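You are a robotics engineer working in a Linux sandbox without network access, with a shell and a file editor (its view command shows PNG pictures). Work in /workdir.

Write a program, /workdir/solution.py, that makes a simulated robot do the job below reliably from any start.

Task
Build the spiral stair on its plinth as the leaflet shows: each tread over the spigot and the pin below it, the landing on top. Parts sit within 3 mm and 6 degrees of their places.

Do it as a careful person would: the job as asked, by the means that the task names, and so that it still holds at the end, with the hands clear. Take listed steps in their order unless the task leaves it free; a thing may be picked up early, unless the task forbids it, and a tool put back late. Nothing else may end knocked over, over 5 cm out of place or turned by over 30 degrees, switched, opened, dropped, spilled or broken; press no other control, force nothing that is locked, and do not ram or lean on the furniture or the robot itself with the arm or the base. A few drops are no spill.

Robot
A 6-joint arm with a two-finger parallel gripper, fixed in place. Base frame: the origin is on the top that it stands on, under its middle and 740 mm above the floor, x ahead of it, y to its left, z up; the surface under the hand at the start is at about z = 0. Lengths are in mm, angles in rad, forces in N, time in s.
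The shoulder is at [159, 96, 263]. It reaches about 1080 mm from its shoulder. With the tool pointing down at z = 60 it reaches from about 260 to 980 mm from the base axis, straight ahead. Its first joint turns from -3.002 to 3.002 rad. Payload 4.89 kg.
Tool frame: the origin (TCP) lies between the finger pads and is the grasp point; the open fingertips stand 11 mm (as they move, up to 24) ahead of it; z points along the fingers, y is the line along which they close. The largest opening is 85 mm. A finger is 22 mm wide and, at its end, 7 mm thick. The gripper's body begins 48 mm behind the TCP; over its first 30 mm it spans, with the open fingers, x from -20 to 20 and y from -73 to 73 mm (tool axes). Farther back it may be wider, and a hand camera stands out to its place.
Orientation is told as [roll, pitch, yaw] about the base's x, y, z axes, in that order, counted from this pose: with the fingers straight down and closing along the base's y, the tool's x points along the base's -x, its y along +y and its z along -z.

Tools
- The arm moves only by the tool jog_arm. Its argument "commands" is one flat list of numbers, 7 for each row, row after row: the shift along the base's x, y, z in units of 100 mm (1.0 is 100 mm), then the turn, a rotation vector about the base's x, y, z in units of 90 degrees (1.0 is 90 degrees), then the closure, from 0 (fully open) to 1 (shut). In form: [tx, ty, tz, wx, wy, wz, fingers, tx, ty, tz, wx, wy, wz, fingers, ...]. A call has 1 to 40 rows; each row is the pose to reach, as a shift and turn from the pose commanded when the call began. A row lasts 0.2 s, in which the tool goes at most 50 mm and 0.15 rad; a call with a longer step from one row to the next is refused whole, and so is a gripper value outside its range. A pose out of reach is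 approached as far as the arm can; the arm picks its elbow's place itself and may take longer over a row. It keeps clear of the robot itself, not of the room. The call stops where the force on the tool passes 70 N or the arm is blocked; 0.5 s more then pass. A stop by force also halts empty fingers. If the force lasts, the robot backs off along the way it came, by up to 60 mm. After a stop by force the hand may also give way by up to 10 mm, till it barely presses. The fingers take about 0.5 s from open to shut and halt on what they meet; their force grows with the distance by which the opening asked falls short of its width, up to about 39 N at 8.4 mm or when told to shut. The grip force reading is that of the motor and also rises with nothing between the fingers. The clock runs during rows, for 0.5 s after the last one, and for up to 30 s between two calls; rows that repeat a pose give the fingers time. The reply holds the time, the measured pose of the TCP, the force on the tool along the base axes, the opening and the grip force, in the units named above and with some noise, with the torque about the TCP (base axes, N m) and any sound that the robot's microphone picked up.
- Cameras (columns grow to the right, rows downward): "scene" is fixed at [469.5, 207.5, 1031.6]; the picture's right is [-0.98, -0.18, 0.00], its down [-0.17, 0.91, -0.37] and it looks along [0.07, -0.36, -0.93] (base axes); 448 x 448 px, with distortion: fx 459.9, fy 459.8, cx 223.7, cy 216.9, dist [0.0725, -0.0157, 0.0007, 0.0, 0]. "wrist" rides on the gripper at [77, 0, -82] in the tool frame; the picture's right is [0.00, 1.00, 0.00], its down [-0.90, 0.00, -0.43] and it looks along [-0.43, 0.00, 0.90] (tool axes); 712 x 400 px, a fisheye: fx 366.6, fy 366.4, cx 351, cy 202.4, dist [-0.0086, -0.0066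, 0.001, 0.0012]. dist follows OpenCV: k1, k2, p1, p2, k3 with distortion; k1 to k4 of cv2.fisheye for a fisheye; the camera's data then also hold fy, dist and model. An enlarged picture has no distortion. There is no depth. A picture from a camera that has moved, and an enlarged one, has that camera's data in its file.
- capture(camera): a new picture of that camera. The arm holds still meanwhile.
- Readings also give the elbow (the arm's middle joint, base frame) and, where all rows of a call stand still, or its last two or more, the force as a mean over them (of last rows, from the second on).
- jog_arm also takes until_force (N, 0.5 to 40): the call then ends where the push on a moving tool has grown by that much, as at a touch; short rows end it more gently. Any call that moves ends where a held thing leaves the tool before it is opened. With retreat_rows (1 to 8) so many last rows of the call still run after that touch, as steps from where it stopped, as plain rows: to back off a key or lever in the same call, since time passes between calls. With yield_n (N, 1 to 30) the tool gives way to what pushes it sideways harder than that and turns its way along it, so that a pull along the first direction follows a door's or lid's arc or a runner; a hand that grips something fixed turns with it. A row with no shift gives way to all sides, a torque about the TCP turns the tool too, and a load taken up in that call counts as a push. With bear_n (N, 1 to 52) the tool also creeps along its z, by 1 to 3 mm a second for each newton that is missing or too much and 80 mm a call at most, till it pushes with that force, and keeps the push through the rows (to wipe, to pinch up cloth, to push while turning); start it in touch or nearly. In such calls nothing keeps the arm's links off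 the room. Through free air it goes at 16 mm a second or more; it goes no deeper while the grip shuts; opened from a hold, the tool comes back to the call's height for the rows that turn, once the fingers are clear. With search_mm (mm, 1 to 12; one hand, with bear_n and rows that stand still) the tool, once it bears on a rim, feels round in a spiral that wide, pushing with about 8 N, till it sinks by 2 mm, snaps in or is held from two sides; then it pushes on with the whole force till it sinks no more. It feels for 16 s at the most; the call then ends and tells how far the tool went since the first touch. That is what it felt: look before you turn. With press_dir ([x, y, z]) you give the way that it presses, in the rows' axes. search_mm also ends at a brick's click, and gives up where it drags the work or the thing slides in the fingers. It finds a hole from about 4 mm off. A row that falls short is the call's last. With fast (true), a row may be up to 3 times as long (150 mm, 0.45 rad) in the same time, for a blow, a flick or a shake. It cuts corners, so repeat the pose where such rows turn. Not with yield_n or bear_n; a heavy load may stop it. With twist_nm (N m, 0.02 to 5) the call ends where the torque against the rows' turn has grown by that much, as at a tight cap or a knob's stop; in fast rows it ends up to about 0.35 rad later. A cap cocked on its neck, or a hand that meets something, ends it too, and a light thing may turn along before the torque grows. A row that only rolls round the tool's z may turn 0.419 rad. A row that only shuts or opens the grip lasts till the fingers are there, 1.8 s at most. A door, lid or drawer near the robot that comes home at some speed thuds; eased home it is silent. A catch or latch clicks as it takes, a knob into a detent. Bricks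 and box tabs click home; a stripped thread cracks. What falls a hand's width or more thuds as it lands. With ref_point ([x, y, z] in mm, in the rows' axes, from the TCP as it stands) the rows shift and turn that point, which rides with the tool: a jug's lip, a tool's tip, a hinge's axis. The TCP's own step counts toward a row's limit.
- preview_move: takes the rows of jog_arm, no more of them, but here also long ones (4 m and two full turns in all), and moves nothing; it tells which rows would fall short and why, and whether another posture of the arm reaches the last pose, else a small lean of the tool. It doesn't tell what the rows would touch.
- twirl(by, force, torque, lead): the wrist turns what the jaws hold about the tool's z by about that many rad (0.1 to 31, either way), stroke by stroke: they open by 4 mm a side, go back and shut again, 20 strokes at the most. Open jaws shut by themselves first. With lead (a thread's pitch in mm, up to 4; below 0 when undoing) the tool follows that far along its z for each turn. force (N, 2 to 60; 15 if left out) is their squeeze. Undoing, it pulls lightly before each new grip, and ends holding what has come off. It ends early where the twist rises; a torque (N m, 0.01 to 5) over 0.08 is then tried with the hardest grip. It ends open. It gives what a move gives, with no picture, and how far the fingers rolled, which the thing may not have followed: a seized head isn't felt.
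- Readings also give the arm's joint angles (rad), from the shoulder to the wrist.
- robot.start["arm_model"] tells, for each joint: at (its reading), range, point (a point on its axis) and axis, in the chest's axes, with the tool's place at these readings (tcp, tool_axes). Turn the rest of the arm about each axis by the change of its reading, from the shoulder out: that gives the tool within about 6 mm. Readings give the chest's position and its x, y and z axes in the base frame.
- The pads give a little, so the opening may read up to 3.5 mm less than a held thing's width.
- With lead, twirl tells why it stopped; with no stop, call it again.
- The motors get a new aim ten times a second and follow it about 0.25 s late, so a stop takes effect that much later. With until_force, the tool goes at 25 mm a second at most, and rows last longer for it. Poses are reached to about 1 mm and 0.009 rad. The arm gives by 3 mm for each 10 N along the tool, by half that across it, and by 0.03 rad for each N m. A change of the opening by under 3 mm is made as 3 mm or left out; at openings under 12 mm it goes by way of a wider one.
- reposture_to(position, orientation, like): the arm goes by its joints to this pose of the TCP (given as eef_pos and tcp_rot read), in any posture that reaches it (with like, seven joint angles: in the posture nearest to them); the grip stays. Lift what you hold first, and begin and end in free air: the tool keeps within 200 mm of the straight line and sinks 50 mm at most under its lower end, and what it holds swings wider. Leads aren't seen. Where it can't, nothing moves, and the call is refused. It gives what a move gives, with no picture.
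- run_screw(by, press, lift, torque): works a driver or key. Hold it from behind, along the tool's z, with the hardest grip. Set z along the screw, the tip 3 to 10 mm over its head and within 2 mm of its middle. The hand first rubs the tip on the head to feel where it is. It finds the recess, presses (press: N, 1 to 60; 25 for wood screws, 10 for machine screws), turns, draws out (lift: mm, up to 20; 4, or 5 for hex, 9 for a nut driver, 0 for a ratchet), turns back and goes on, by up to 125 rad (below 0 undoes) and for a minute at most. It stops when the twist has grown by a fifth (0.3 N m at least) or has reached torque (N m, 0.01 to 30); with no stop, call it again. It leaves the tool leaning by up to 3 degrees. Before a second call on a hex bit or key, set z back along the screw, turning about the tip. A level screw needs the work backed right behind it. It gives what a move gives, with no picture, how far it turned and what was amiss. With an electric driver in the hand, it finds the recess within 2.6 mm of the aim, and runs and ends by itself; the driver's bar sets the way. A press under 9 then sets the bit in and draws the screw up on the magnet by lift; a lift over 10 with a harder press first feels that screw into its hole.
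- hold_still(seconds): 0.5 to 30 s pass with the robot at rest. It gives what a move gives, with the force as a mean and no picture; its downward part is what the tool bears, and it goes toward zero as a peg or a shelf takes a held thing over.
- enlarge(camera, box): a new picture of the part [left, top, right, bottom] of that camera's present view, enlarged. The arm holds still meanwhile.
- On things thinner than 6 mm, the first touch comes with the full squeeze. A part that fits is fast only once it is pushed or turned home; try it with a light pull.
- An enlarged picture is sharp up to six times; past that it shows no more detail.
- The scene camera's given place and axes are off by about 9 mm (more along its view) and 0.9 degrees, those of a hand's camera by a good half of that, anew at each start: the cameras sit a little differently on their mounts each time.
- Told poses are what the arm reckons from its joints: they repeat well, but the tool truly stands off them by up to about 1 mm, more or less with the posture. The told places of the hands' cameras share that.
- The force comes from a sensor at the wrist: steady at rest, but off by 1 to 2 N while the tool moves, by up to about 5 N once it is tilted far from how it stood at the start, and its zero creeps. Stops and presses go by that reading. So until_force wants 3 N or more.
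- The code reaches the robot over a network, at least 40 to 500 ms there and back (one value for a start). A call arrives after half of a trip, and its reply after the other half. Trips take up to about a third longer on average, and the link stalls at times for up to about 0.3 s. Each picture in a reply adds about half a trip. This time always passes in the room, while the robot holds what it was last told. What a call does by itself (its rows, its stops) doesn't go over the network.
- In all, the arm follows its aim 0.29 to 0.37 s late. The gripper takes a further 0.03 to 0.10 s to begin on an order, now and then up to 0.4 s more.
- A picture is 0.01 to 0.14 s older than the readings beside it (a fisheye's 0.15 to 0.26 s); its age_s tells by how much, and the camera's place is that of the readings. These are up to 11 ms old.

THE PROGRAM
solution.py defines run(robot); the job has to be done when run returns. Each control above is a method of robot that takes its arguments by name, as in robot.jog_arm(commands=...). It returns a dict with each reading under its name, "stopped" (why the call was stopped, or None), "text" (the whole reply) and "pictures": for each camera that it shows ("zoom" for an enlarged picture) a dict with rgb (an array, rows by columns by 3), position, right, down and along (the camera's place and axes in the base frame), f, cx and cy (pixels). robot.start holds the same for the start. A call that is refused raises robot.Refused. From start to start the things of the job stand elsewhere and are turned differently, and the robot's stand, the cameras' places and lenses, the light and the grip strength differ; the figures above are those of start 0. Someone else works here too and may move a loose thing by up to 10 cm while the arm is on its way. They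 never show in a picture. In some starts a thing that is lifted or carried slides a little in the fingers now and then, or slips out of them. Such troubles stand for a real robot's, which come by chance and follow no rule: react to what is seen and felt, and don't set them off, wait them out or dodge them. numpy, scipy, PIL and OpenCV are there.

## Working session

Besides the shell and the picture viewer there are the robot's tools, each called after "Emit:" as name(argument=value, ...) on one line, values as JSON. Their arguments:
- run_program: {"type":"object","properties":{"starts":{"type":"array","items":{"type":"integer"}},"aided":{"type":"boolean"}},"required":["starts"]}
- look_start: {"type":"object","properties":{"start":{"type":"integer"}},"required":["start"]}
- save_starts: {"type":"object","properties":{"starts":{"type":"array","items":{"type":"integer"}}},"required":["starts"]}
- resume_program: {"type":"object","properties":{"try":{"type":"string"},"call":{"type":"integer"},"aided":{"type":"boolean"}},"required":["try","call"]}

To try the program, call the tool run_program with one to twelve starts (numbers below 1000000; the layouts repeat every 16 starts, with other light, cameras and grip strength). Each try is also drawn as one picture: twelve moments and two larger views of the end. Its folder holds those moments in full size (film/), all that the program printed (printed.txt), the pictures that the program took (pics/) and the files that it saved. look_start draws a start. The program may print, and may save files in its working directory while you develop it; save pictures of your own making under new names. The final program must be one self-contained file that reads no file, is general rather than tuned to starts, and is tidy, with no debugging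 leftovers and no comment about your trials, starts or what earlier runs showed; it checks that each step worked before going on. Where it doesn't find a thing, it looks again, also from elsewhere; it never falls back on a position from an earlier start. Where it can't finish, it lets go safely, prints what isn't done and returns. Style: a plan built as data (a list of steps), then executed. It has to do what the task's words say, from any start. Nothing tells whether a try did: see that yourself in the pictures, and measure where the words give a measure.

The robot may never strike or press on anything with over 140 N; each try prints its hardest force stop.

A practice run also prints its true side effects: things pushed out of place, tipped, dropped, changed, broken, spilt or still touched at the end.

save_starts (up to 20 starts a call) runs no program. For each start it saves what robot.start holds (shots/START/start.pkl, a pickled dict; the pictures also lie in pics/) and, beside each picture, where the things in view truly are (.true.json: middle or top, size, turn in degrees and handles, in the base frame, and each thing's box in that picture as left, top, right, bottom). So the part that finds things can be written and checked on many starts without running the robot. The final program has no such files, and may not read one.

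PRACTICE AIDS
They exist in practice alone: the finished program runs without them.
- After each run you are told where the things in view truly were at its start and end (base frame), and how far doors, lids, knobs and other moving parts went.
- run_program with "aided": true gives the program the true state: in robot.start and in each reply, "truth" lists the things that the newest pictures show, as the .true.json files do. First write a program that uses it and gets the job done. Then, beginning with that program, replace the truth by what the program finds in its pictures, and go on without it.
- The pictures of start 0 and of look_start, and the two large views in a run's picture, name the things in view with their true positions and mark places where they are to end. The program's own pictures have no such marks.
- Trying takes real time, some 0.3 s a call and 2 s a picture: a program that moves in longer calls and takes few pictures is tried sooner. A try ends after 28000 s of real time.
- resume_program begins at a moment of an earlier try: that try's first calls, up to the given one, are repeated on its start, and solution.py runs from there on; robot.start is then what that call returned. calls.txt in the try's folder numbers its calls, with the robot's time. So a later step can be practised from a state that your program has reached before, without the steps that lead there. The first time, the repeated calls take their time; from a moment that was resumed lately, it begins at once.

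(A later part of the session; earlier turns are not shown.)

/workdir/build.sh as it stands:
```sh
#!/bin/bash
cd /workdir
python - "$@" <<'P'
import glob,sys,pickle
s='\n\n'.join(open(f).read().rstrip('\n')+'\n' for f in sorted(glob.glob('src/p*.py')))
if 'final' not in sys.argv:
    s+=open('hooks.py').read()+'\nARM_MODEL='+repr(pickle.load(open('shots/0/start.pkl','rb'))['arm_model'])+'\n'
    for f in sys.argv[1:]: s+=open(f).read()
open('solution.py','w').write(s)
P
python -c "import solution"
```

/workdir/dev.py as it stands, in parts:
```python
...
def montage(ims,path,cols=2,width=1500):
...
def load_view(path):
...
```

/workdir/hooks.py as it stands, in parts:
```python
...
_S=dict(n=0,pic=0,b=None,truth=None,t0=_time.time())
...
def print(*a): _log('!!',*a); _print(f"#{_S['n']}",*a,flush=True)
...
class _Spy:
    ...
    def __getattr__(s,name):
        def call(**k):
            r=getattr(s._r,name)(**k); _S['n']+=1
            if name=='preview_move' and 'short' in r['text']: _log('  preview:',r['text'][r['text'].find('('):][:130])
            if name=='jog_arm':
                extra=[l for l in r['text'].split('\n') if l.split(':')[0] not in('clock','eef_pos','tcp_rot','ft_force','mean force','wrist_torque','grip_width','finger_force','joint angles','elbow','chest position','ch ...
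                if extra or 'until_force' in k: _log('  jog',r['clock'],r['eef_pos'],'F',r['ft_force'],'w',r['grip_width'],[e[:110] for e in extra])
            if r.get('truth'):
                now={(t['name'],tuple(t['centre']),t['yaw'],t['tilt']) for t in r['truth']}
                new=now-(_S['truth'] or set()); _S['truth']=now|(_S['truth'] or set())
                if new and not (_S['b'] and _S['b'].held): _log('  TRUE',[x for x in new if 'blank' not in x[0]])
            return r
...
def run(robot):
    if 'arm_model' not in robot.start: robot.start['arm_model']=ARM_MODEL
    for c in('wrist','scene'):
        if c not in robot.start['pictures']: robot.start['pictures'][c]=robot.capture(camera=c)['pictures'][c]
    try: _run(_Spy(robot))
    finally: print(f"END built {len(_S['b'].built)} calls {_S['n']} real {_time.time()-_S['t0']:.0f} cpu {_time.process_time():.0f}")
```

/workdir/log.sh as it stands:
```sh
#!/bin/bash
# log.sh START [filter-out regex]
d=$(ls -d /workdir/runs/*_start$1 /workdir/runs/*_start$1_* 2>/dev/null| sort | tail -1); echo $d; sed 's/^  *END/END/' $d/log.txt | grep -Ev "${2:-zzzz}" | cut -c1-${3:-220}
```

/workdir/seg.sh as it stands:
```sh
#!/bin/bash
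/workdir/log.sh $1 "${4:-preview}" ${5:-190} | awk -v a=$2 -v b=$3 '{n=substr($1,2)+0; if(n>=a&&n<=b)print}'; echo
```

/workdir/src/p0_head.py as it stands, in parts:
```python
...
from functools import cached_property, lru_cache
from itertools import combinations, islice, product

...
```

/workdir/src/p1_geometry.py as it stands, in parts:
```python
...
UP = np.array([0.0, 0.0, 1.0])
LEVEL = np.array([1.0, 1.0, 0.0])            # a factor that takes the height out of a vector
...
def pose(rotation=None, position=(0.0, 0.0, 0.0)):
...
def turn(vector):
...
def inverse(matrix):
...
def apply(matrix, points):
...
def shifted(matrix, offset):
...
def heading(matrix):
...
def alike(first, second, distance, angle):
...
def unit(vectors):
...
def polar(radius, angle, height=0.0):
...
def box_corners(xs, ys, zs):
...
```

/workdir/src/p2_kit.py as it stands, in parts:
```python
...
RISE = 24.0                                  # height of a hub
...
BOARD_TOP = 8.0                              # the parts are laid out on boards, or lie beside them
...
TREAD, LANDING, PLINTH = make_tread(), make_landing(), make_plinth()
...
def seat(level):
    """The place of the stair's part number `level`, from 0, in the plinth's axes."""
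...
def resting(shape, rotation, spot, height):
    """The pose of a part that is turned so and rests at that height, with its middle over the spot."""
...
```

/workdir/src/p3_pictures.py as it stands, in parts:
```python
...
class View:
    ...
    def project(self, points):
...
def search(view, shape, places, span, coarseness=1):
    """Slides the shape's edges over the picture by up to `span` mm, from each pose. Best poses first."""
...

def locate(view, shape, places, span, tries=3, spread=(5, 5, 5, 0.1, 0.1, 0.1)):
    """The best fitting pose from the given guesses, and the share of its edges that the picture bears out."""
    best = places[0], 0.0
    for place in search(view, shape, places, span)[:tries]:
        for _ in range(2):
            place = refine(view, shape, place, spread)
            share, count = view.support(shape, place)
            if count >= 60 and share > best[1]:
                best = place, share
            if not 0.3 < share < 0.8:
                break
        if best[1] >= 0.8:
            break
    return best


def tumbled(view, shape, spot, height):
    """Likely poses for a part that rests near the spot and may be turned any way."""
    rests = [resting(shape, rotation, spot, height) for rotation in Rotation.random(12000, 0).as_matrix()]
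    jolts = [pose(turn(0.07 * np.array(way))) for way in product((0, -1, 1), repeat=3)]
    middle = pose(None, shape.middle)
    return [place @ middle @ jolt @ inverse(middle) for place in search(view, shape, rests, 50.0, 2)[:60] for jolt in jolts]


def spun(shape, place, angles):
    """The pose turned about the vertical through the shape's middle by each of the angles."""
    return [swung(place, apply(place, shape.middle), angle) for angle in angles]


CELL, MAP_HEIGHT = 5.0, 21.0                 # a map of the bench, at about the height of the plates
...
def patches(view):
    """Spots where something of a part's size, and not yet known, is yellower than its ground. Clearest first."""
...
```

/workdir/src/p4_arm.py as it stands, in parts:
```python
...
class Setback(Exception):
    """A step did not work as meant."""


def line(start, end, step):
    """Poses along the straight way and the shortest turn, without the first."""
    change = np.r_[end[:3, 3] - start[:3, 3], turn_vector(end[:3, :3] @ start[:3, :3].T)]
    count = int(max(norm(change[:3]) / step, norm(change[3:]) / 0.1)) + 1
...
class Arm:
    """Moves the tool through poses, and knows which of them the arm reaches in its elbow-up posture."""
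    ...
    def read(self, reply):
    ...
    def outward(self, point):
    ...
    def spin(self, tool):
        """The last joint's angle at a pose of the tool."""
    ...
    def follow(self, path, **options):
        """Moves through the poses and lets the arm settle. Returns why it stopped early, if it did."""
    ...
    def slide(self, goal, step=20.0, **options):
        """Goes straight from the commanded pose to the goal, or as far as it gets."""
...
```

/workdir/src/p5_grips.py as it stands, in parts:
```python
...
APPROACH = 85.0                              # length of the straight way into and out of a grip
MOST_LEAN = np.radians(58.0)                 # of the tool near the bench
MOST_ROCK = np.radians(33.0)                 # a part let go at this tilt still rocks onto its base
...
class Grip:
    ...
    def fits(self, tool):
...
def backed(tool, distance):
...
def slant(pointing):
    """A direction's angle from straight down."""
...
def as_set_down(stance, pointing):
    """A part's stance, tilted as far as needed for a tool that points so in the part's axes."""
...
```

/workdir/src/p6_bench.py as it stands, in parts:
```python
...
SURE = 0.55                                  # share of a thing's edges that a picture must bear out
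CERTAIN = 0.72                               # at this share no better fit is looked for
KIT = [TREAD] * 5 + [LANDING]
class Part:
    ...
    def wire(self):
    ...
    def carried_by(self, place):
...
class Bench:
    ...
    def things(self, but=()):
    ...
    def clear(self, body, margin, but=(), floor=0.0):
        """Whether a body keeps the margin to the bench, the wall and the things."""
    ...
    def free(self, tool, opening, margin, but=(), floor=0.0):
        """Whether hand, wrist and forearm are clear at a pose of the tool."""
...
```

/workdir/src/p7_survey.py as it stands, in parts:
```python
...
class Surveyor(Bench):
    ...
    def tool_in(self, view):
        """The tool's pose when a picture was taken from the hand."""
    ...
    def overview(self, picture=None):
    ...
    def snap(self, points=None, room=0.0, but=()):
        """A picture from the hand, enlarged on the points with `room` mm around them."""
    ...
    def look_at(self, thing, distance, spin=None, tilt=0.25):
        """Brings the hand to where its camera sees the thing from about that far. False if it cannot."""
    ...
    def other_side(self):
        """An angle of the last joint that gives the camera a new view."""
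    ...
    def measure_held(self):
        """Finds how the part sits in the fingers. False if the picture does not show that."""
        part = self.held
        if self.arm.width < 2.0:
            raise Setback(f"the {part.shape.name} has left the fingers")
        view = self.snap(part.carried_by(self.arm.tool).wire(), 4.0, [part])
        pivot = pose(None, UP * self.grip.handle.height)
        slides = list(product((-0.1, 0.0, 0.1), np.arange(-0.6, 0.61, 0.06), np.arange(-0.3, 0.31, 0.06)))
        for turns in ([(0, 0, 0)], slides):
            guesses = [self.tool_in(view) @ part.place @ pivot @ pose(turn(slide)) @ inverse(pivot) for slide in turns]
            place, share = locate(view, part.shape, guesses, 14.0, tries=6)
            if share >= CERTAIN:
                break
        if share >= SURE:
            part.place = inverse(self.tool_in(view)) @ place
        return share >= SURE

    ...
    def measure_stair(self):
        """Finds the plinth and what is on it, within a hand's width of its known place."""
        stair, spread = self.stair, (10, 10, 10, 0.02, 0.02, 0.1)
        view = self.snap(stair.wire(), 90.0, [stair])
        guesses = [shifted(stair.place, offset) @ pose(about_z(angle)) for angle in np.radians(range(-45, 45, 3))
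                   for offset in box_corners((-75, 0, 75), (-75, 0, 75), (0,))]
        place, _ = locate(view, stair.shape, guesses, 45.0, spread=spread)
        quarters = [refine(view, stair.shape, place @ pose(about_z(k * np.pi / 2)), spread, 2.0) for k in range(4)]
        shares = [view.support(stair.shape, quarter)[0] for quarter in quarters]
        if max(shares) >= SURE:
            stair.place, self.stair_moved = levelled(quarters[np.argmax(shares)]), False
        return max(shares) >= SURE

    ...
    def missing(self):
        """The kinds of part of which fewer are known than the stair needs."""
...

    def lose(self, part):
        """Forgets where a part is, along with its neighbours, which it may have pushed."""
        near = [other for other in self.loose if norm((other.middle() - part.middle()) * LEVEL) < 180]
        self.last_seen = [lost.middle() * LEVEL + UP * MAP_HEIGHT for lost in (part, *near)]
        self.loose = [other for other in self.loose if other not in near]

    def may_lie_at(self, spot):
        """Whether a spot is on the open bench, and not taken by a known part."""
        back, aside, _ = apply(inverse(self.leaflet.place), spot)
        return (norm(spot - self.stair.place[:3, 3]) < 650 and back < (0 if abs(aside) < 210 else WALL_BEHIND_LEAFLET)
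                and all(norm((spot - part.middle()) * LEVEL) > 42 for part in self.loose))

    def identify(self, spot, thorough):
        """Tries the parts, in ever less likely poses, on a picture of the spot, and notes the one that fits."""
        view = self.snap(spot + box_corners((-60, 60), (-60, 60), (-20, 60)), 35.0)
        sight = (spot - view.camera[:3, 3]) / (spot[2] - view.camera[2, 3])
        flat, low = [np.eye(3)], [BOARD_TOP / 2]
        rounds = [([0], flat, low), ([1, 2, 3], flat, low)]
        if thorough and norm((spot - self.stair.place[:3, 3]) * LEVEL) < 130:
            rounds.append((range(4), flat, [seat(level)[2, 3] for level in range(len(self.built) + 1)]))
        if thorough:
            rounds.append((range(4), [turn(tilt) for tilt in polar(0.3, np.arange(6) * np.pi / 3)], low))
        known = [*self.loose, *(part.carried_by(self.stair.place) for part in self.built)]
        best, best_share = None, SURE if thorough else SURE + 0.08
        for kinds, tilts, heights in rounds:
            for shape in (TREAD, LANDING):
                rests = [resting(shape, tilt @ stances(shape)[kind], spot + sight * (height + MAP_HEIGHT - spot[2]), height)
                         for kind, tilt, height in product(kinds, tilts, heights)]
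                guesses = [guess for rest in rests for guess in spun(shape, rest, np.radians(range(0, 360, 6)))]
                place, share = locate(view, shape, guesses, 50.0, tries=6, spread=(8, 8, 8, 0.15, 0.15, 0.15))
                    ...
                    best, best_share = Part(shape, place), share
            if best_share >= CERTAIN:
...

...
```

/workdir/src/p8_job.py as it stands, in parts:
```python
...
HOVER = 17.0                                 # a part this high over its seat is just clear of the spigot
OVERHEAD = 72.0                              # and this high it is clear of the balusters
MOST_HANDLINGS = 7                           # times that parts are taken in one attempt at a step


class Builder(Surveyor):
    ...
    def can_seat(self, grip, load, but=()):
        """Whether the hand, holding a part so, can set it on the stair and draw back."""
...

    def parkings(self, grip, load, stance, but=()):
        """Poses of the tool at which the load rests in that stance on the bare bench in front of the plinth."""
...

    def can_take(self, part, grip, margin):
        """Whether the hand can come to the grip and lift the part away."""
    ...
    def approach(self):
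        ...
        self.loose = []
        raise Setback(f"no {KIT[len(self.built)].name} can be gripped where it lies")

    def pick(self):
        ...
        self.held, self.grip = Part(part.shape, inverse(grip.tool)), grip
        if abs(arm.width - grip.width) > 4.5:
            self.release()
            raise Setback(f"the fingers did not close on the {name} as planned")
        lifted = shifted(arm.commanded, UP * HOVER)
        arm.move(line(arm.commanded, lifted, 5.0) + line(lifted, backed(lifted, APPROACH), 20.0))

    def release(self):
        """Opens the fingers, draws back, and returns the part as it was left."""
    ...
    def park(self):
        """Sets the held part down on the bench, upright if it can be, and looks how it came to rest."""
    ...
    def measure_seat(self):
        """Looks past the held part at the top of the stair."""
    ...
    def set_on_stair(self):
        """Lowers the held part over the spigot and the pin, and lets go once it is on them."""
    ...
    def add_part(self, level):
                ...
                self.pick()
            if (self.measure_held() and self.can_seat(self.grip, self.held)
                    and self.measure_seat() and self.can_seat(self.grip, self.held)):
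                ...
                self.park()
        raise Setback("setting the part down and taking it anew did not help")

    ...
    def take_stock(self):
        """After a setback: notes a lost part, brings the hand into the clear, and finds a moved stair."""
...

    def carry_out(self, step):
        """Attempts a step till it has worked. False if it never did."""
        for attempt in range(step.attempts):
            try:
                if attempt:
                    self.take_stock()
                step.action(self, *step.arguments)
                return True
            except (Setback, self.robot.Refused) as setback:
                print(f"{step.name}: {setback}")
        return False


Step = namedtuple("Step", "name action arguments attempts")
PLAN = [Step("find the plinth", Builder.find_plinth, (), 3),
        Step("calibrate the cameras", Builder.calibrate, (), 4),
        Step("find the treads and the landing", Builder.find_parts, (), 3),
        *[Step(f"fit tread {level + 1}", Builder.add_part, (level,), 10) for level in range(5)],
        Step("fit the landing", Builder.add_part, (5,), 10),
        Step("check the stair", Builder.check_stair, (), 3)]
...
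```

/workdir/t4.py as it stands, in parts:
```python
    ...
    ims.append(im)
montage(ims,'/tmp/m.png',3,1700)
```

```bash
cd /workdir && ls runs/014_start4/pics | grep -E 'wrist.png|scene.png' | head -24 | tr '\n' ' '; cat > d.py <<'E'
from dev import *
ims=[]
fs=sorted(glob.glob('runs/014_start4/pics/*_wrist.png')+glob.glob('runs/014_start4/pics/*_scene.png'))[7:16]
for f in fs:
    v=load_view(f); im=v.rgb.copy()
    ps=patches(v); print(f,[p[:2].tolist() for p in ps][:10])
    for p in ps: cv2.circle(im,tuple(v.project(p).astype(int).tolist()),5,(255,0,255),1)
    cv2.circle(im,tuple(v.project(np.array([421,-232,21.])).astype(int).tolist()),25,(255,0,0),1)
    ims.append(im)
montage(ims,'/tmp/m.png',3,1900)
E
python d.py; ./seg.sh 4 100 365 'preview|TRUE|fit[0-9]|measure_seat|jog' 170
```

```text
000_scene.png 000_wrist.png 001_scene.png 002_wrist.png 013_wrist.png 018_wrist.png 024_wrist.png 025_scene.png 028_wrist.png 037_wrist.png 045_wrist.png 052_wrist.png 058_wrist.png 065_wrist.png 070_wrist.png 078_wrist.png 088_wrist.png 095_wrist.png 102_wrist.png 108_wrist.png 114_scene.png 117_wrist.png 130_scene.png 133_wrist.png runs/014_start4/pics/025_scene.png [[380.0, -760.0], [605.0, -25.0], [250.0, -860.0], [260.0, -735.0], [390.0, 100.0], [505.0, -685.0], [645.0, -90.0], [700.0, -365.0], [155.0, -405.0], [705.0, -615.0]]
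runs/014_start4/pics/028_wrist.png [[565.0, -1150.0], [370.0, -760.0], [245.0, -855.0], [260.0, -220.0], [425.0, -270.0], [250.0, -730.0], [150.0, -390.0], [480.0, -680.0], [510.0, -825.0], [520.0, -930.0]]
runs/014_start4/pics/037_wrist.png [[295.0, 100.0], [270.0, -225.0], [165.0, -380.0], [200.0, -850.0], [205.0, -730.0], [405.0, -200.0], [145.0, -190.0], [140.0, -100.0], [205.0, -595.0], [45.0, 175.0]]
runs/014_start4/pics/045_wrist.png [[365.0, -750.0], [245.0, -855.0], [-330.0, 5.0], [145.0, -400.0], [250.0, -730.0], [300.0, -495.0], [310.0, -590.0], [140.0, -225.0], [450.0, -365.0], [-45.0, -220.0]]
runs/014_start4/pics/052_wrist.png [[290.0, 105.0], [255.0, -215.0], [75.0, 145.0], [160.0, -390.0], [145.0, -215.0], [-350.0, -360.0], [-45.0, -60.0], [-205.0, 430.0], [150.0, -35.0], [-190.0, 225.0]]
runs/014_start4/pics/058_wrist.png [[245.0, -725.0], [245.0, -850.0], [-365.0, 0.0], [155.0, -415.0], [-440.0, 120.0], [250.0, -525.0], [55.0, -220.0], [-45.0, -205.0], [-315.0, -190.0]]
runs/014_start4/pics/065_wrist.png [[255.0, -215.0], [155.0, -390.0], [210.0, -515.0], [220.0, -590.0], [205.0, -850.0], [210.0, -730.0], [130.0, -190.0], [-25.0, -200.0], [-220.0, -200.0], [-265.0, -80.0]]
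runs/014_start4/pics/070_wrist.png [[380.0, -755.0], [245.0, -855.0], [-580.0, 45.0], [255.0, -735.0], [285.0, -230.0], [-365.0, 80.0], [-480.0, -50.0], [495.0, -695.0], [160.0, -380.0], [140.0, -120.0]]
runs/014_start4/pics/078_wrist.png [[245.0, -720.0], [370.0, -740.0], [245.0, -845.0], [620.0, -1080.0], [565.0, -1150.0], [505.0, -655.0], [575.0, -1000.0], [1045.0, -740.0], [250.0, -525.0], [545.0, -790.0]]
#101 !! fit tread 1: stopped in row 8: the held thing left the tool; the commanded pose is now the measured one
#109 find_parts  cpu 3.0
#111 approach [196.7 -729.0 8.7] yaw 2.9 lean 0.0 grip w30 cost 1.0 [-3.0 0.0 29.7] yaw -0.0 lean 180.0 cpu 0.6
#112 !! fit tread 1: the tread is no longer where it was
#120 find_parts  cpu 2.7
#122 approach [203.1 -758.5 8.0] yaw 2.5 lean 0.1 grip w30 cost 1.0 [-3.0 0.0 29.7] yaw -0.0 lean 180.0 cpu 0.6
#128 pick  cpu 0.9
#129 measure_held off [ 0.2 -0.3 -1.4] [ 0.2 -0.1 -0.2] w 29.9 cpu 0.2
#132 measure_held off [-0.5 -0.4 -1.2] [-0.3  4.  -4.1] w 29.7 cpu 0.2
#136 measure_held off [-0.5 -0.3 -1.1] [-0.3  4.1 -4.2] w 29.7 cpu 0.1
#142 set_on_stair  cpu 0.5
#144 approach [190.1 -843.2 8.1] yaw -5.7 lean 0.4 grip w30 cost 1.0 [-3.0 0.0 29.7] yaw -0.0 lean 180.0 cpu 0.5
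#150 pick  cpu 0.7
#151 measure_held off [ 0.5 -0.2 -1.2] [ 0.4 -0.2 -0.3] w 29.9 cpu 2.2
#154 measure_held off [-1.  -0.2 -1.5] [-0.2  6.4 -6.1] w 29.7 cpu 2.4
#158 measure_held off [-1.  -0.2 -1.2] [-0.3  6.7 -6. ] w 29.7 cpu 0.1
#164 set_on_stair  cpu 0.3
#166 approach [405.2 -198.5 9.2] yaw -64.6 lean 0.4 grip w30 cost 1.0 [-3.0 0.0 29.7] yaw -0.0 lean 180.0 cpu 0.3
#173 pick  cpu 0.6
#174 measure_held off [ 0.8 -0.1  0.3] [ 0.3 -0.3 -0.3] w 29.9 cpu 0.1
#177 measure_held off [0.7 0.2 0.3] [ 0.6 -0.1 -0.4] w 29.9 cpu 0.1
#181 measure_held off [0.6 0.1 0.5] [ 0.6  0.1 -0.4] w 29.9 cpu 0.1
#187 set_on_stair  cpu 0.4
#190 approach [237.6 -198.7 9.8] yaw -41.7 lean 0.7 grip w30 cost 1.0 [-0.9 0.0 30.0] yaw -0.0 lean 172.0 cpu 0.3
#196 !! fit tread 4: stopped in row 9: the held thing left the tool; the commanded pose is now the measured one
#202 find_parts  cpu 3.5
#205 approach [149.3 -333.2 0.8] yaw -91.0 lean 0.3 grip w12 cost 5.5 [2.6 -1.5 49.6] yaw -30.0 lean 180.0 cpu 2.2
#211 pick  cpu 2.5
#212 measure_held off [ 0.1 -0.3 -1. ] [0.3 0.  0.5] w 12.0 cpu 0.1
#221 park  cpu 1.9
#223 approach [203.5 -248.8 22.1] yaw -100.1 lean 88.4 grip w30 cost 4.0 [3.5 13.0 -0.7] yaw -105.0 lean 75.0 cpu 4.3
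#230 pick  cpu 4.6
#231 measure_held off [ 0.2 -0.4  0. ] [-0.8  0.4  0. ] w 29.7 cpu 0.1
#239 park  cpu 0.3
#242 approach [5.4 -585.9 14.9] yaw 49.3 lean 90.0 grip w12 cost 7.7 [3.6 13.5 47.9] yaw 75.0 lean 120.0 cpu 1.7
#248 pick  cpu 2.2
#249 measure_held off [-0.2  0.1 -0.7] [ 0.6  0.4 -0.2] w 12.0 cpu 0.2
#257 park  cpu 0.4
#259 approach [16.4 -558.8 1.7] yaw -29.5 lean 0.3 grip w30 cost 1.0 [5.3 -0.0 29.1] yaw -0.0 lean 148.0 cpu 0.3
#265 pick  cpu 0.8
#266 measure_held off [-0.7 -0.1 -0.6] [ 0.3  3.6 -2.1] w 29.9 cpu 2.1
#270 measure_held off [-0.7 -0.1 -0.7] [-0.   5.7 -3.5] w 29.9 cpu 2.2
#274 measure_held off [-0.7 -0.1 -0.6] [-0.3  7.5 -4.6] w 29.7 cpu 0.2
#280 set_on_stair  cpu 0.3
#282 approach [140.0 -656.6 15.1] yaw -79.4 lean 90.2 grip w30 cost 4.9 [4.4 16.3 -1.6] yaw 75.0 lean 75.0 cpu 1.9
#288 pick  cpu 2.3
#289 measure_held off [-0.2  0.3  0.9] [0.4 0.5 0. ] w 28.8 cpu 0.1
#297 park  cpu 0.5
#299 approach [148.2 -728.0 13.8] yaw -168.2 lean 89.9 grip w30 cost 5.7 [0.0 20.7 3.0] yaw -90.0 lean 90.0 cpu 0.4
#303 !! fit tread 5: the fingers did not get round the tread
#306 approach [148.4 -728.1 15.0] yaw -168.1 lean 89.7 grip w30 cost 5.7 [0.0 20.7 3.0] yaw -90.0 lean 90.0 cpu 0.3
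#312 pick  cpu 0.5
#313 measure_held off [-0.  -0.6  0.2] [-0.1  0.4 -0.1] w 29.9 cpu 0.1
#322 park  cpu 9.3
#329 find_parts  cpu 3.8
#333 approach [104.7 -608.1 15.5] yaw 106.0 lean 90.0 grip w12 cost 8.5 [0.0 22.4 38.5] yaw 90.0 lean 90.0 cpu 0.6
#339 pick  cpu 0.8
#340 measure_held off [-0.3 -0.5  0.1] [-0.3  0.4  0.2] w 11.5 cpu 0.1
#350 park  cpu 9.7
#353 approach [110.9 -602.4 1.3] yaw 122.8 lean 0.4 grip w30 cost 1.1 [-6.9 -1.0 28.3] yaw 8.0 lean 164.0 cpu 0.7
#359 pick  cpu 1.0
#360 measure_held off [-0.3 -0.2 -0.3] [0.  0.3 0.1] w 29.7 cpu 0.1
#364 measure_held off [-0.9 -0.3 -0.9] [-0.8  3.1 -1.4] w 29.7 cpu 0.1
```

View /tmp/m.png

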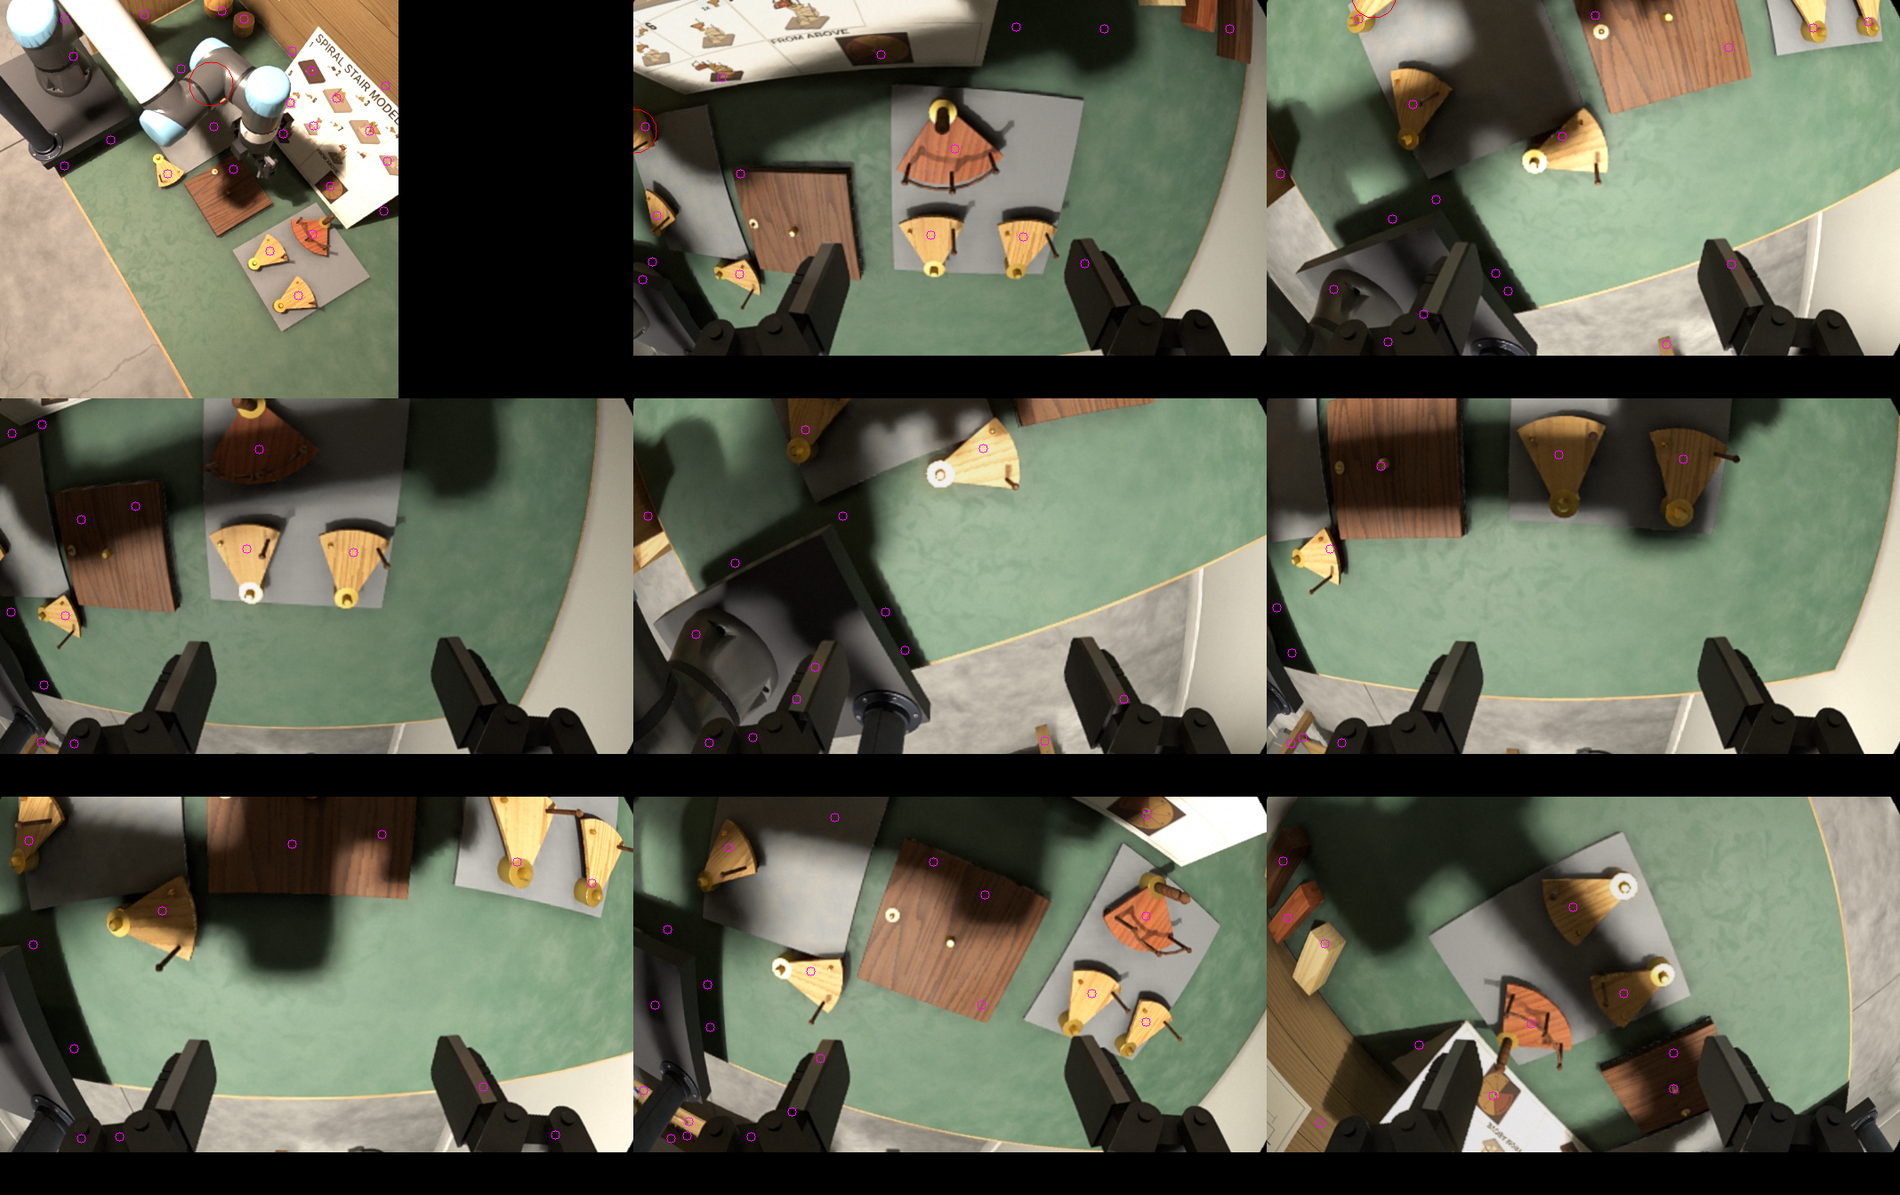

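```bash
cd /workdir && ./seg.sh 4 211 222 'TRUE' 200; ./seg.sh 4 288 297 'TRUE' 200;  ./seg.sh 4 312 352 'TRUE|landing' 200
```

```text
#211 pick  cpu 2.5
#212   fit163 tread share 0.81 n 267 [150.3 -332.9 102.1] yaw -90.5 lean 0.4 moved 1.0 cpu 0.1
#212 measure_held off [ 0.1 -0.3 -1. ] [0.3 0.  0.5] w 12.0 cpu 0.1
#216   jog 552.6 [34.3, -611.2, 40.2] F [-0.1, 1.7, 2.0] w 11.5 ['stopped in row 25: the force on the tool changed by as much as was asked; the commanded pose now lies on the r']
#221   fit164 tread share 0.86 n 490 [5.4 -585.9 14.9] yaw 49.3 lean 90.0 moved 5.7 cpu 0.2
#221 park  cpu 1.9

#288 pick  cpu 2.3
#289   fit184 tread share 0.86 n 409 [161.6 -647.2 113.5] yaw -78.5 lean 90.0 moved 0.9 cpu 0.1
#289 measure_held off [-0.2  0.3  0.9] [0.4 0.5 0. ] w 28.8 cpu 0.1
#292   jog 715.0 [149.7, -729.5, 32.0] F [-0.4, 1.4, 1.0] w 28.8 ['stopped in row 25: the force on the tool changed by as much as was asked; the commanded pose now lies on the r']
#297   fit185 tread share 0.79 n 480 [148.2 -728.0 13.8] yaw -168.2 lean 89.9 moved 1.8 cpu 0.2
#297 park  cpu 0.5

#312 pick  cpu 0.5
#313   fit189 tread share 0.85 n 413 [175.5 -722.6 111.6] yaw -168.1 lean 89.4 moved 0.7 cpu 0.1
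#313 measure_held off [-0.  -0.6  0.2] [-0.1  0.4 -0.1] w 29.9 cpu 0.1
#316   jog 760.7 [93.2, -625.6, 34.8] F [0.0, -1.4, -1.1] w 29.7 ['stopped in row 25: the force on the tool changed by as much as was asked; the commanded pose now lies on the r']
#322   fit190 tread share 0.13 n 495 [123.8 -632.8 20.2] yaw 121.4 lean 3.2 moved 22.4 cpu 0.2
#322 park  cpu 9.3
#329   fit191 tread share 0.19 n 447 [114.1 -607.6 3.3] yaw 115.0 lean 0.7 moved 42.8 cpu 0.5
#329   fit193 tread share 0.76 n 486 [104.7 -608.1 15.5] yaw 106.0 lean 90.0 moved 64.6 cpu 1.0
#329 find_parts  cpu 3.8
#333 approach [104.7 -608.1 15.5] yaw 106.0 lean 90.0 grip w12 cost 8.5 [0.0 22.4 38.5] yaw 90.0 lean 90.0 cpu 0.6
#334   fit195 tread share 0.82 n 433 [104.7 -608.8 14.9] yaw 105.8 lean 89.5 moved 0.9 cpu 0.1
#336   jog 822.3 [142.9, -604.9, 36.3] F [-0.5, 0.8, 0.4] w 28.1 []
#337   fit196 tread share 0.81 n 375 [104.3 -609.1 15.0] yaw 105.6 lean 89.7 moved 0.5 cpu 0.1
#339 pick  cpu 0.8
#340   fit197 tread share 0.77 n 389 [111.4 -636.2 111.7] yaw 106.1 lean 89.3 moved 0.6 cpu 0.1
#340 measure_held off [-0.3 -0.5  0.1] [-0.3  0.4  0.2] w 11.5 cpu 0.1
#343   jog 836.1 [107.7, -616.7, 62.0] F [-0.1, -1.8, -0.3] w 11.5 []
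#350   fit198 tread share 0.89 n 461 [110.9 -602.4 1.3] yaw 122.8 lean 0.4 moved 22.2 cpu 0.1
#350 park  cpu 9.7
```

```bash
cd /workdir && python - <<'E'
p='hooks.py'; s=open(p).read()
s=s.replace("            r=getattr(s._r,name)(**k); _S['n']+=1\n","            if _time.time()-_S['t0']>2400 or _time.process_time()>700: raise RuntimeError('dev time cap')\n            r=getattr(s._r,name)(**k); _S['n']+=1\n")
s=s.replace("len(_S['b'].built)} calls","_S['b'] and len(_S['b'].built)} calls")
s=s.replace("""'chest axes',"joints""","""'chest axes','stops so far',"joints""")
open(p,'w').write(s)
E
cat > x_lift.py <<'E'

def _run(robot):
    arm=Arm(robot); arm.opening=0.0
    print(robot.start['eef_pos'],robot.start['grip_width'],robot.start['joint angles'],robot.start['elbow'])
    for k in range(12):
        r=robot.jog_arm(commands=[0,0,.02,0,0,0,1]+[0,0,.04,0,0,0,1]*3)
        print(r['eef_pos'],r['ft_force'],r['wrist_torque'],r['grip_width'],r['stopped'])
        if k in (3,5,7): robot.capture(camera='wrist')
        if r['stopped'] or norm(r['ft_force'])>25: break
    robot.capture(camera='wrist'); robot.capture(camera='scene')
E
./build.sh x_lift.py
```

```text
(no output)
```

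Emit:
resume_program(try="014_start11", call=59, aided=true)

```text
start 11: the program ran to its end; ended at 130 s after 19 calls; force stops 0; side effects: stair tread is still touched; picture: runs/015_start11/film.png
truly, at the start (base frame, mm): stair plinth middle [313.0, -522.0, 17.0], turned -92.0 degrees; stair tread middle [228.0, -226.0, 46.0], turned -153.0 degrees; stair tread middle [237.0, -354.0, 46.0], turned -6.0 degrees; stair tread middle [348.0, -259.0, 46.0], turned 91.0 degrees; stair tread middle [222.0, -721.0, 46.0], turned 111.0 degrees; stair tread middle [231.0, -859.0, 46.0], turned 0.0 degrees; stair landing middle [398.0, -884.0, 52.0], turned -20.0 degrees
truly, at the end (base frame, mm): stair plinth middle [313.0, -522.0, 17.0], turned -92.0 degrees; stair tread middle [228.0, -226.0, 46.0], turned -153.0 degrees; stair tread middle [266.0, -314.0, 75.0], turned -28.0 degrees; stair tread middle [348.0, -259.0, 46.0], turned 91.0 degrees; stair tread middle [222.0, -721.0, 46.0], turned 111.0 degrees; stair tread middle [231.0, -859.0, 46.0], turned 0.0 degrees; stair landing middle [398.0, -884.0, 52.0], turned -20.0 degrees; tread board middle [310.0, -295.0, 4.0], turned -90.0 degrees; leaflet middle [557.0, -554.0, 133.0], turned -90.0 degrees
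#0 [232.9, -296.1, 37.5] 29.9 [-1.443, 0.335, 0.0, 2.611, 2.946, 1.573, 2.173] [85.1, -138.1, 664.1]
#1 [232.7, -295.9, 41.3] [-0.5, 0.0, -1.9] [0.0, -0.06, 0.0] 29.9 None
#2 [232.8, -295.8, 45.7] [0.0, -0.3, -1.7] [0.04, 0.02, -0.01] 29.9 None
#3 [232.9, -295.6, 49.7] [0.2, -0.5, -1.7] [0.09, 0.04, -0.01] 29.9 None
#4 [232.9, -295.9, 56.5] [0.3, 1.5, 8.2] [-0.03, -0.03, -0.01] 12.0 None
#6 [232.9, -295.9, 57.0] [0.1, -0.1, -1.9] [0.02, 0.02, -0.02] 12.0 None
#7 [232.8, -296.0, 61.3] [0.2, -0.1, -1.8] [0.02, 0.03, -0.01] 12.0 None
#9 [232.7, -295.5, 64.9] [-0.1, 0.0, -1.6] [0.01, -0.01, -0.02] 12.0 None
#10 [232.7, -295.2, 70.1] [-0.2, -0.2, -1.7] [0.03, -0.02, -0.01] 12.0 None
#12 [232.8, -296.3, 74.0] [0.0, 0.3, -2.0] [-0.03, 0.02, -0.02] 12.0 None
#13 [232.8, -296.2, 78.0] [-0.2, 0.3, -1.8] [-0.05, -0.02, -0.03] 12.0 None
#14 [232.7, -296.2, 81.8] [0.1, 0.2, -2.4] [-0.02, 0.03, -0.02] 12.0 None
#15 [232.6, -296.1, 85.8] [0.2, -0.4, -1.9] [0.06, 0.03, -0.02] 12.0 None
#17 END built None calls 17 real 68 cpu 1
```

```bash
cd /workdir && python - <<'E'
def sub(p,a,b,new):
    s=open(p).read(); i=s.index(a); j=s.index(b,i) if b else len(s); open(p,'w').write(s[:i]+new+s[j:])
def rep(p,a,b):
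    s=open(p).read(); assert s.count(a)==1,(p,a,s.count(a)); open(p,'w').write(s.replace(a,b))
open('ed.py','w').write('''def sub(p,a,b,new):
    p='/workdir/src/'+p+'.py'; s=open(p).read(); i=s.index(a); j=s.index(b,i) if b else len(s); open(p,'w').write(s[:i]+new+s[j:])
def rep(p,a,b):
    p='/workdir/src/'+p+'.py'; s=open(p).read(); assert s.count(a)==1,(p,a,s.count(a)); open(p,'w').write(s.replace(a,b))
''')
from ed import *
sub('p3_pictures','def tumbled(','def spun(','''def tumbled(view, shape, spot, height):
    """Likely poses for a part that rests near the spot, at about that height, and may be turned any way."""
    rests = [resting(shape, rotation, spot, height) for rotation in Rotation.random(12000, 0).as_matrix()]
    guesses = []
    for place in search(view, shape, rests, 50.0, 2)[:50]:
        middle = apply(place, shape.middle)
        sight = unit(middle - view.camera[:3, 3])
        guesses += [pose(turn(0.07 * np.array(jolt)), middle + 12.0 * farther * sight) @ shifted(place, -middle)
                    for farther, *jolt in product((0, -1, 1), repeat=4)]
    return guesses


''')
rep('p3_pictures','''def locate(view, shape, places, span, tries=3, spread=(5, 5, 5, 0.1, 0.1, 0.1)):''','''def locate(view, shape, places, span, tries=3, spread=(5, 5, 5, 0.1, 0.1, 0.1), least_points=60):''')
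rep('p3_pictures','count >= 60 and','count >= least_points and')
rep('p7_survey','spread, 2.0) for k','spread, 0.016) for k')
rep('p7_survey','locate(view, stair.shape, guesses, 45.0, spread=spread)','locate(view, stair.shape, guesses, 45.0, 8, spread)')
sub('p7_survey','        pivot = pose(None, UP * self.grip.handle.height)','            place, share = locate(view, part.shape, guesses, 14.0','''        pivot = UP * self.grip.handle.height
        slides = product((0, -10, -20), (-0.1, 0.0, 0.1), np.arange(-0.6, 0.61, 0.06), np.arange(-0.3, 0.31, 0.06))
        for changes in ([(0, 0, 0, 0)], slides):
            guesses = [self.tool_in(view) @ part.place @ pose(turn(twist), pivot + UP * drop) @ pose(None, -pivot)
                       for drop, *twist in changes]
''')
sub('p7_survey','    def identify(',None,'''    def identify(self, spot, lenient):
        """Tries the parts, in ever less likely poses, on a picture of the spot, and notes the one that fits."""
        view = self.snap(spot + box_corners((-60, 60), (-60, 60), (-20, 60)), 35.0)
        sight = (spot - view.camera[:3, 3]) / (spot[2] - view.camera[2, 3])
        on_stair = norm((spot - self.stair.place[:3, 3]) * LEVEL) < 150
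        heights = np.arange(BOARD_TOP, seat(len(self.built))[2, 3] + 20 if on_stair else RISE, 32.0)
        turns = np.radians(range(0, 360, 6))
        rounds = chain([[(shape, spun(shape, resting(shape, np.eye(3), spot, BOARD_TOP / 2), turns))
                         for shape in (TREAD, LANDING)]],
                       ([(shape, tumbled(view, shape, spot + sight * height, height)) for shape in self.missing()]
                        for height in heights))
        known = [*self.loose, *(part.carried_by(self.stair.place) for part in self.built)]
        best, best_share = None, SURE if lenient else SURE + 0.08
        for guessed in rounds:
            for shape, guesses in guessed:
                span = 50.0 if len(guesses) == len(turns) else 8.0
                place, share = locate(view, shape, guesses, span, 8, (8, 8, 8, 0.15, 0.15, 0.15), 140 if lenient else 220)
                if share > best_share and not any(alike(place, part.place, 15.0, np.inf) for part in known):
                    best, best_share = Part(shape, place), share
            if best_share >= CERTAIN:
                break
        if best:
            self.loose.append(best)

    def inspect(self, spot, again):
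        """Identifies the parts around a spot; when it is looked at again, from another side."""
        likely = Part(TREAD, resting(TREAD, np.eye(3), spot, 0.0))
        if self.missing() and self.look_at(likely, 360.0, self.other_side() if again else None, 0.35):
            near = [patch for patch in patches(self.snap()) if norm(patch - spot) < 220]
            for patch in near + [spot]:
                if self.missing() and self.may_lie_at(patch):
                    self.identify(patch, again)

    def find_parts(self):
        """Looks where parts were lost, where the scene camera shows some, then all round, till all are known."""
        centre, row = self.stair.place[:3, 3] * LEVEL + UP * MAP_HEIGHT, heading(self.leaflet.place) + np.pi / 2
        for again, spot in product((False, True), self.last_seen):
            self.inspect(spot, again)
        for again in (False, True):
            for spot in patches(self.overview())[:12] if self.missing() else []:
                if norm(spot - centre) < 480 and self.may_lie_at(spot):
                    self.inspect(spot, again)
            for spot in (*centre + polar(280.0, row + np.radians([0, 180, 40, 140, 90])), centre):
                self.inspect(spot, again)
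        if self.missing():
            raise DeadEnd(f"a {self.missing()[0].name} is not to be found")
        self.last_seen = []
''')
sub('p7_survey','    def lose(','    def may_lie_at','''    def lose(self, part):
        """Forgets where a part is, along with its neighbours, which it may have pushed."""
        self.last_seen = [part.middle() * LEVEL + UP * MAP_HEIGHT]
        self.loose = [other for other in self.loose if norm((other.middle() - part.middle()) * LEVEL) > 180]

''')
rep('p0_head','import combinations','import chain, combinations')
rep('p4_arm','''    """A step did not work as meant."""
''','''    """A step did not work as meant."""


class DeadEnd(Setback):
    """A setback that a further attempt is unlikely to mend."""
''')
sub('p8_job','    def parkings(','    def can_take','''    def parking_spots(self, but):
        """Spots between the leaflet and the bench's front edge, the roomiest and handiest first."""
        spots = apply(self.leaflet.place, box_corners(range(-420, -119, 60), range(-320, 321, 80), (0,)))
        taken = np.vstack([thing.wire()[::5] for thing in self.things(but)]) * LEVEL
        room = np.minimum(norm(spots[:, None] - taken, axis=2).min(1), 160.0)
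        strain = np.maximum(abs(norm(self.arm.outward(spots), axis=1) - 600) - 80, 0.0)
        return spots[np.argsort(strain / 3 - room)[:8]]

    def parkings(self, grip, load, stance, but=()):
        """Poses of the tool at which the load rests in that stance, clear of other things."""
        pointing = load.place[2, :3]
        if slant(stance @ pointing) > MOST_LEAN + MOST_ROCK:
            return
        for spot in self.parking_spots(but):
            rest = resting(load.shape, as_set_down(stance, pointing), spot, 0.0)
            tools = [place @ inverse(load.place) for place in spun(load.shape, rest, np.radians(range(0, 360, 30)))]
            for tool in sorted(filter(self.arm.reaches, tools), key=lambda tool: abs(self.arm.spin(tool))):
                path = [tool, shifted(tool, UP * OVERHEAD), backed(tool, APPROACH)]
                if (all(map(self.arm.reaches, path)) and self.clear(load.carried_by(tool), 25.0, but, -np.inf)
                        and all(self.free(tool, grip.opening, 1.0, but) for tool in path)):
                    yield tool

''')
sub('p8_job','        lifted = shifted(arm.commanded, UP * HOVER)','    def release','''        taken, lifted = arm.commanded, shifted(arm.commanded, UP * HOVER)
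        stopped = arm.follow(line(taken, lifted, 5.0) + line(lifted, backed(lifted, APPROACH), 20.0))
        if not self.measure_held() or stopped:
            arm.slide(taken, 3.0, until_force=4.0)
            self.lose(self.release())
            raise Setback(f"the {name} slid as it was lifted")

''')
sub('p8_job','            if (self.measure_held() and self.can_seat','        raise Setback("setting the part down','''            elif not self.measure_held():
                self.park()
                continue
            if self.fit_to_seat() and self.measure_seat() and self.fit_to_seat():
                self.set_on_stair()
            else:
                self.park()
''')
rep('p8_job','''    def parking_spots(''','''    def fit_to_seat(self):
        """Whether the held part is still held by its handle, and so that it can be set on the stair."""
        return abs(self.arm.width - self.grip.width) < WIDTH_PLAY and self.can_seat(self.grip, self.held)

    def parking_spots(''')
rep('p8_job','abs(arm.width - grip.width) > 4.5','abs(arm.width - grip.width) > WIDTH_PLAY')
rep('p8_job','MOST_HANDLINGS = 7 ','WIDTH_PLAY = 4.5                             # by which the opening may differ from a held handle\'s width\nMOST_HANDLINGS = 7 ')
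sub('p8_job','    def carry_out(','Step = namedtuple','''    def carry_out(self, step):
        """Attempts a step till it has worked. False if it never did."""
        dead_ends = 0
        for attempt in range(step.attempts):
            try:
                if attempt:
                    self.take_stock()
                step.action(self, *step.arguments)
                return True
            except (Setback, self.robot.Refused) as setback:
                print(f"{step.name}: {setback}")
                dead_ends += isinstance(setback, DeadEnd)
                if dead_ends == MOST_DEAD_ENDS:
                    break
        return False


''')
rep('p8_job','''taken in one attempt at a step
''','''taken in one attempt at a step
MOST_DEAD_ENDS = 3
''')
rep('p8_job','raise Setback(f"no {KIT','raise DeadEnd(f"no {KIT')
rep('p8_job','(level,), 10)','(level,), 14)')
rep('p8_job','(5,), 10)','(5,), 14)')
E
./build.sh; grep -n "def add_part" -A22 src/p8_job.py
```

```text
235:    def add_part(self, level):
236-        """Brings the stair up to its part number `level`. A part may have to be set down and taken anew."""
237-        for _ in range(MOST_HANDLINGS):
238-            if not self.held:
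239-                self.find_parts()
240-                self.count_in()
241-                if len(self.built) > level:
242-                    return
243-                self.pick()
244-            elif not self.measure_held():
245-                self.park()
246-                continue
247-            if self.fit_to_seat() and self.measure_seat() and self.fit_to_seat():
248-                self.set_on_stair()
249-            else:
250-                self.park()
251-        raise Setback("setting the part down and taking it anew did not help")
252-
253-    def check_stair(self):
254-        """With the hand well clear, sees that every part is in its place on the plinth."""
255-        stair = self.stair
256-        if not (self.look_at(stair, 340.0, self.other_side()) and self.measure_stair()):
257-            raise Setback("the stair is not to be seen as it should be")
```

```bash
cd /workdir && python - <<'E'
from ed import *
sub('p7_survey','    def identify(','    def inspect(','''    def guesses_at(self, view, spot):
        """Kinds of part with poses to try near the spot, and how far off these may be. The likeliest first."""
        for shape in (LANDING, TREAD):
            yield shape, spun(shape, resting(shape, np.eye(3), spot, BOARD_TOP / 2), np.radians(range(0, 360, 6))), 50.0
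        sight = (spot - view.camera[:3, 3]) / (spot[2] - view.camera[2, 3])
        on_stair = norm((spot - self.stair.place[:3, 3]) * LEVEL) < 150
        for height in np.arange(BOARD_TOP, RISE + on_stair * seat(len(self.built))[2, 3], 32.0):
            for shape in self.missing():
                yield shape, tumbled(view, shape, spot + sight * height, height), 8.0

    def identify(self, spot, lenient):
        """Tries the parts on a picture of the spot, and notes the one that fits."""
        view = self.snap(spot + box_corners((-60, 60), (-60, 60), (-20, 60)), 35.0)
        known = [*self.loose, *(part.carried_by(self.stair.place) for part in self.built)]
        best, best_share = None, SURE if lenient else SURE + 0.08
        for shape, guesses, span in self.guesses_at(view, spot):
            place, share = locate(view, shape, guesses, span, 8, (8, 8, 8, 0.15, 0.15, 0.15), 140 if lenient else 220)
            if share > best_share and not any(alike(place, part.place, 15.0, np.inf) for part in known):
                best, best_share = Part(shape, place), share
            if best_share >= CERTAIN:
                break
        if best:
            self.loose.append(best)

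''')
rep('p0_head','import chain, combinations','import combinations')
rep('p8_job','''        if not self.measure_held() or stopped:
''','''        if (not self.measure_held() and grip.firm) or stopped or not self.on_handle():
''')
rep('p8_job','if abs(arm.width - grip.width) > WIDTH_PLAY:','if not self.on_handle():')
sub('p8_job','    def fit_to_seat(','    def parking_spots','''    def on_handle(self):
        """Whether the fingers stand as far apart as the handle is wide."""
        return abs(self.arm.width - self.grip.width) < 4.5

    def fit_to_seat(self):
        return self.on_handle() and self.can_seat(self.grip, self.held)

''')
sub('p8_job','WIDTH_PLAY = ','MOST_HANDLINGS','')
E
./build.sh
```

```text
(no output)
```

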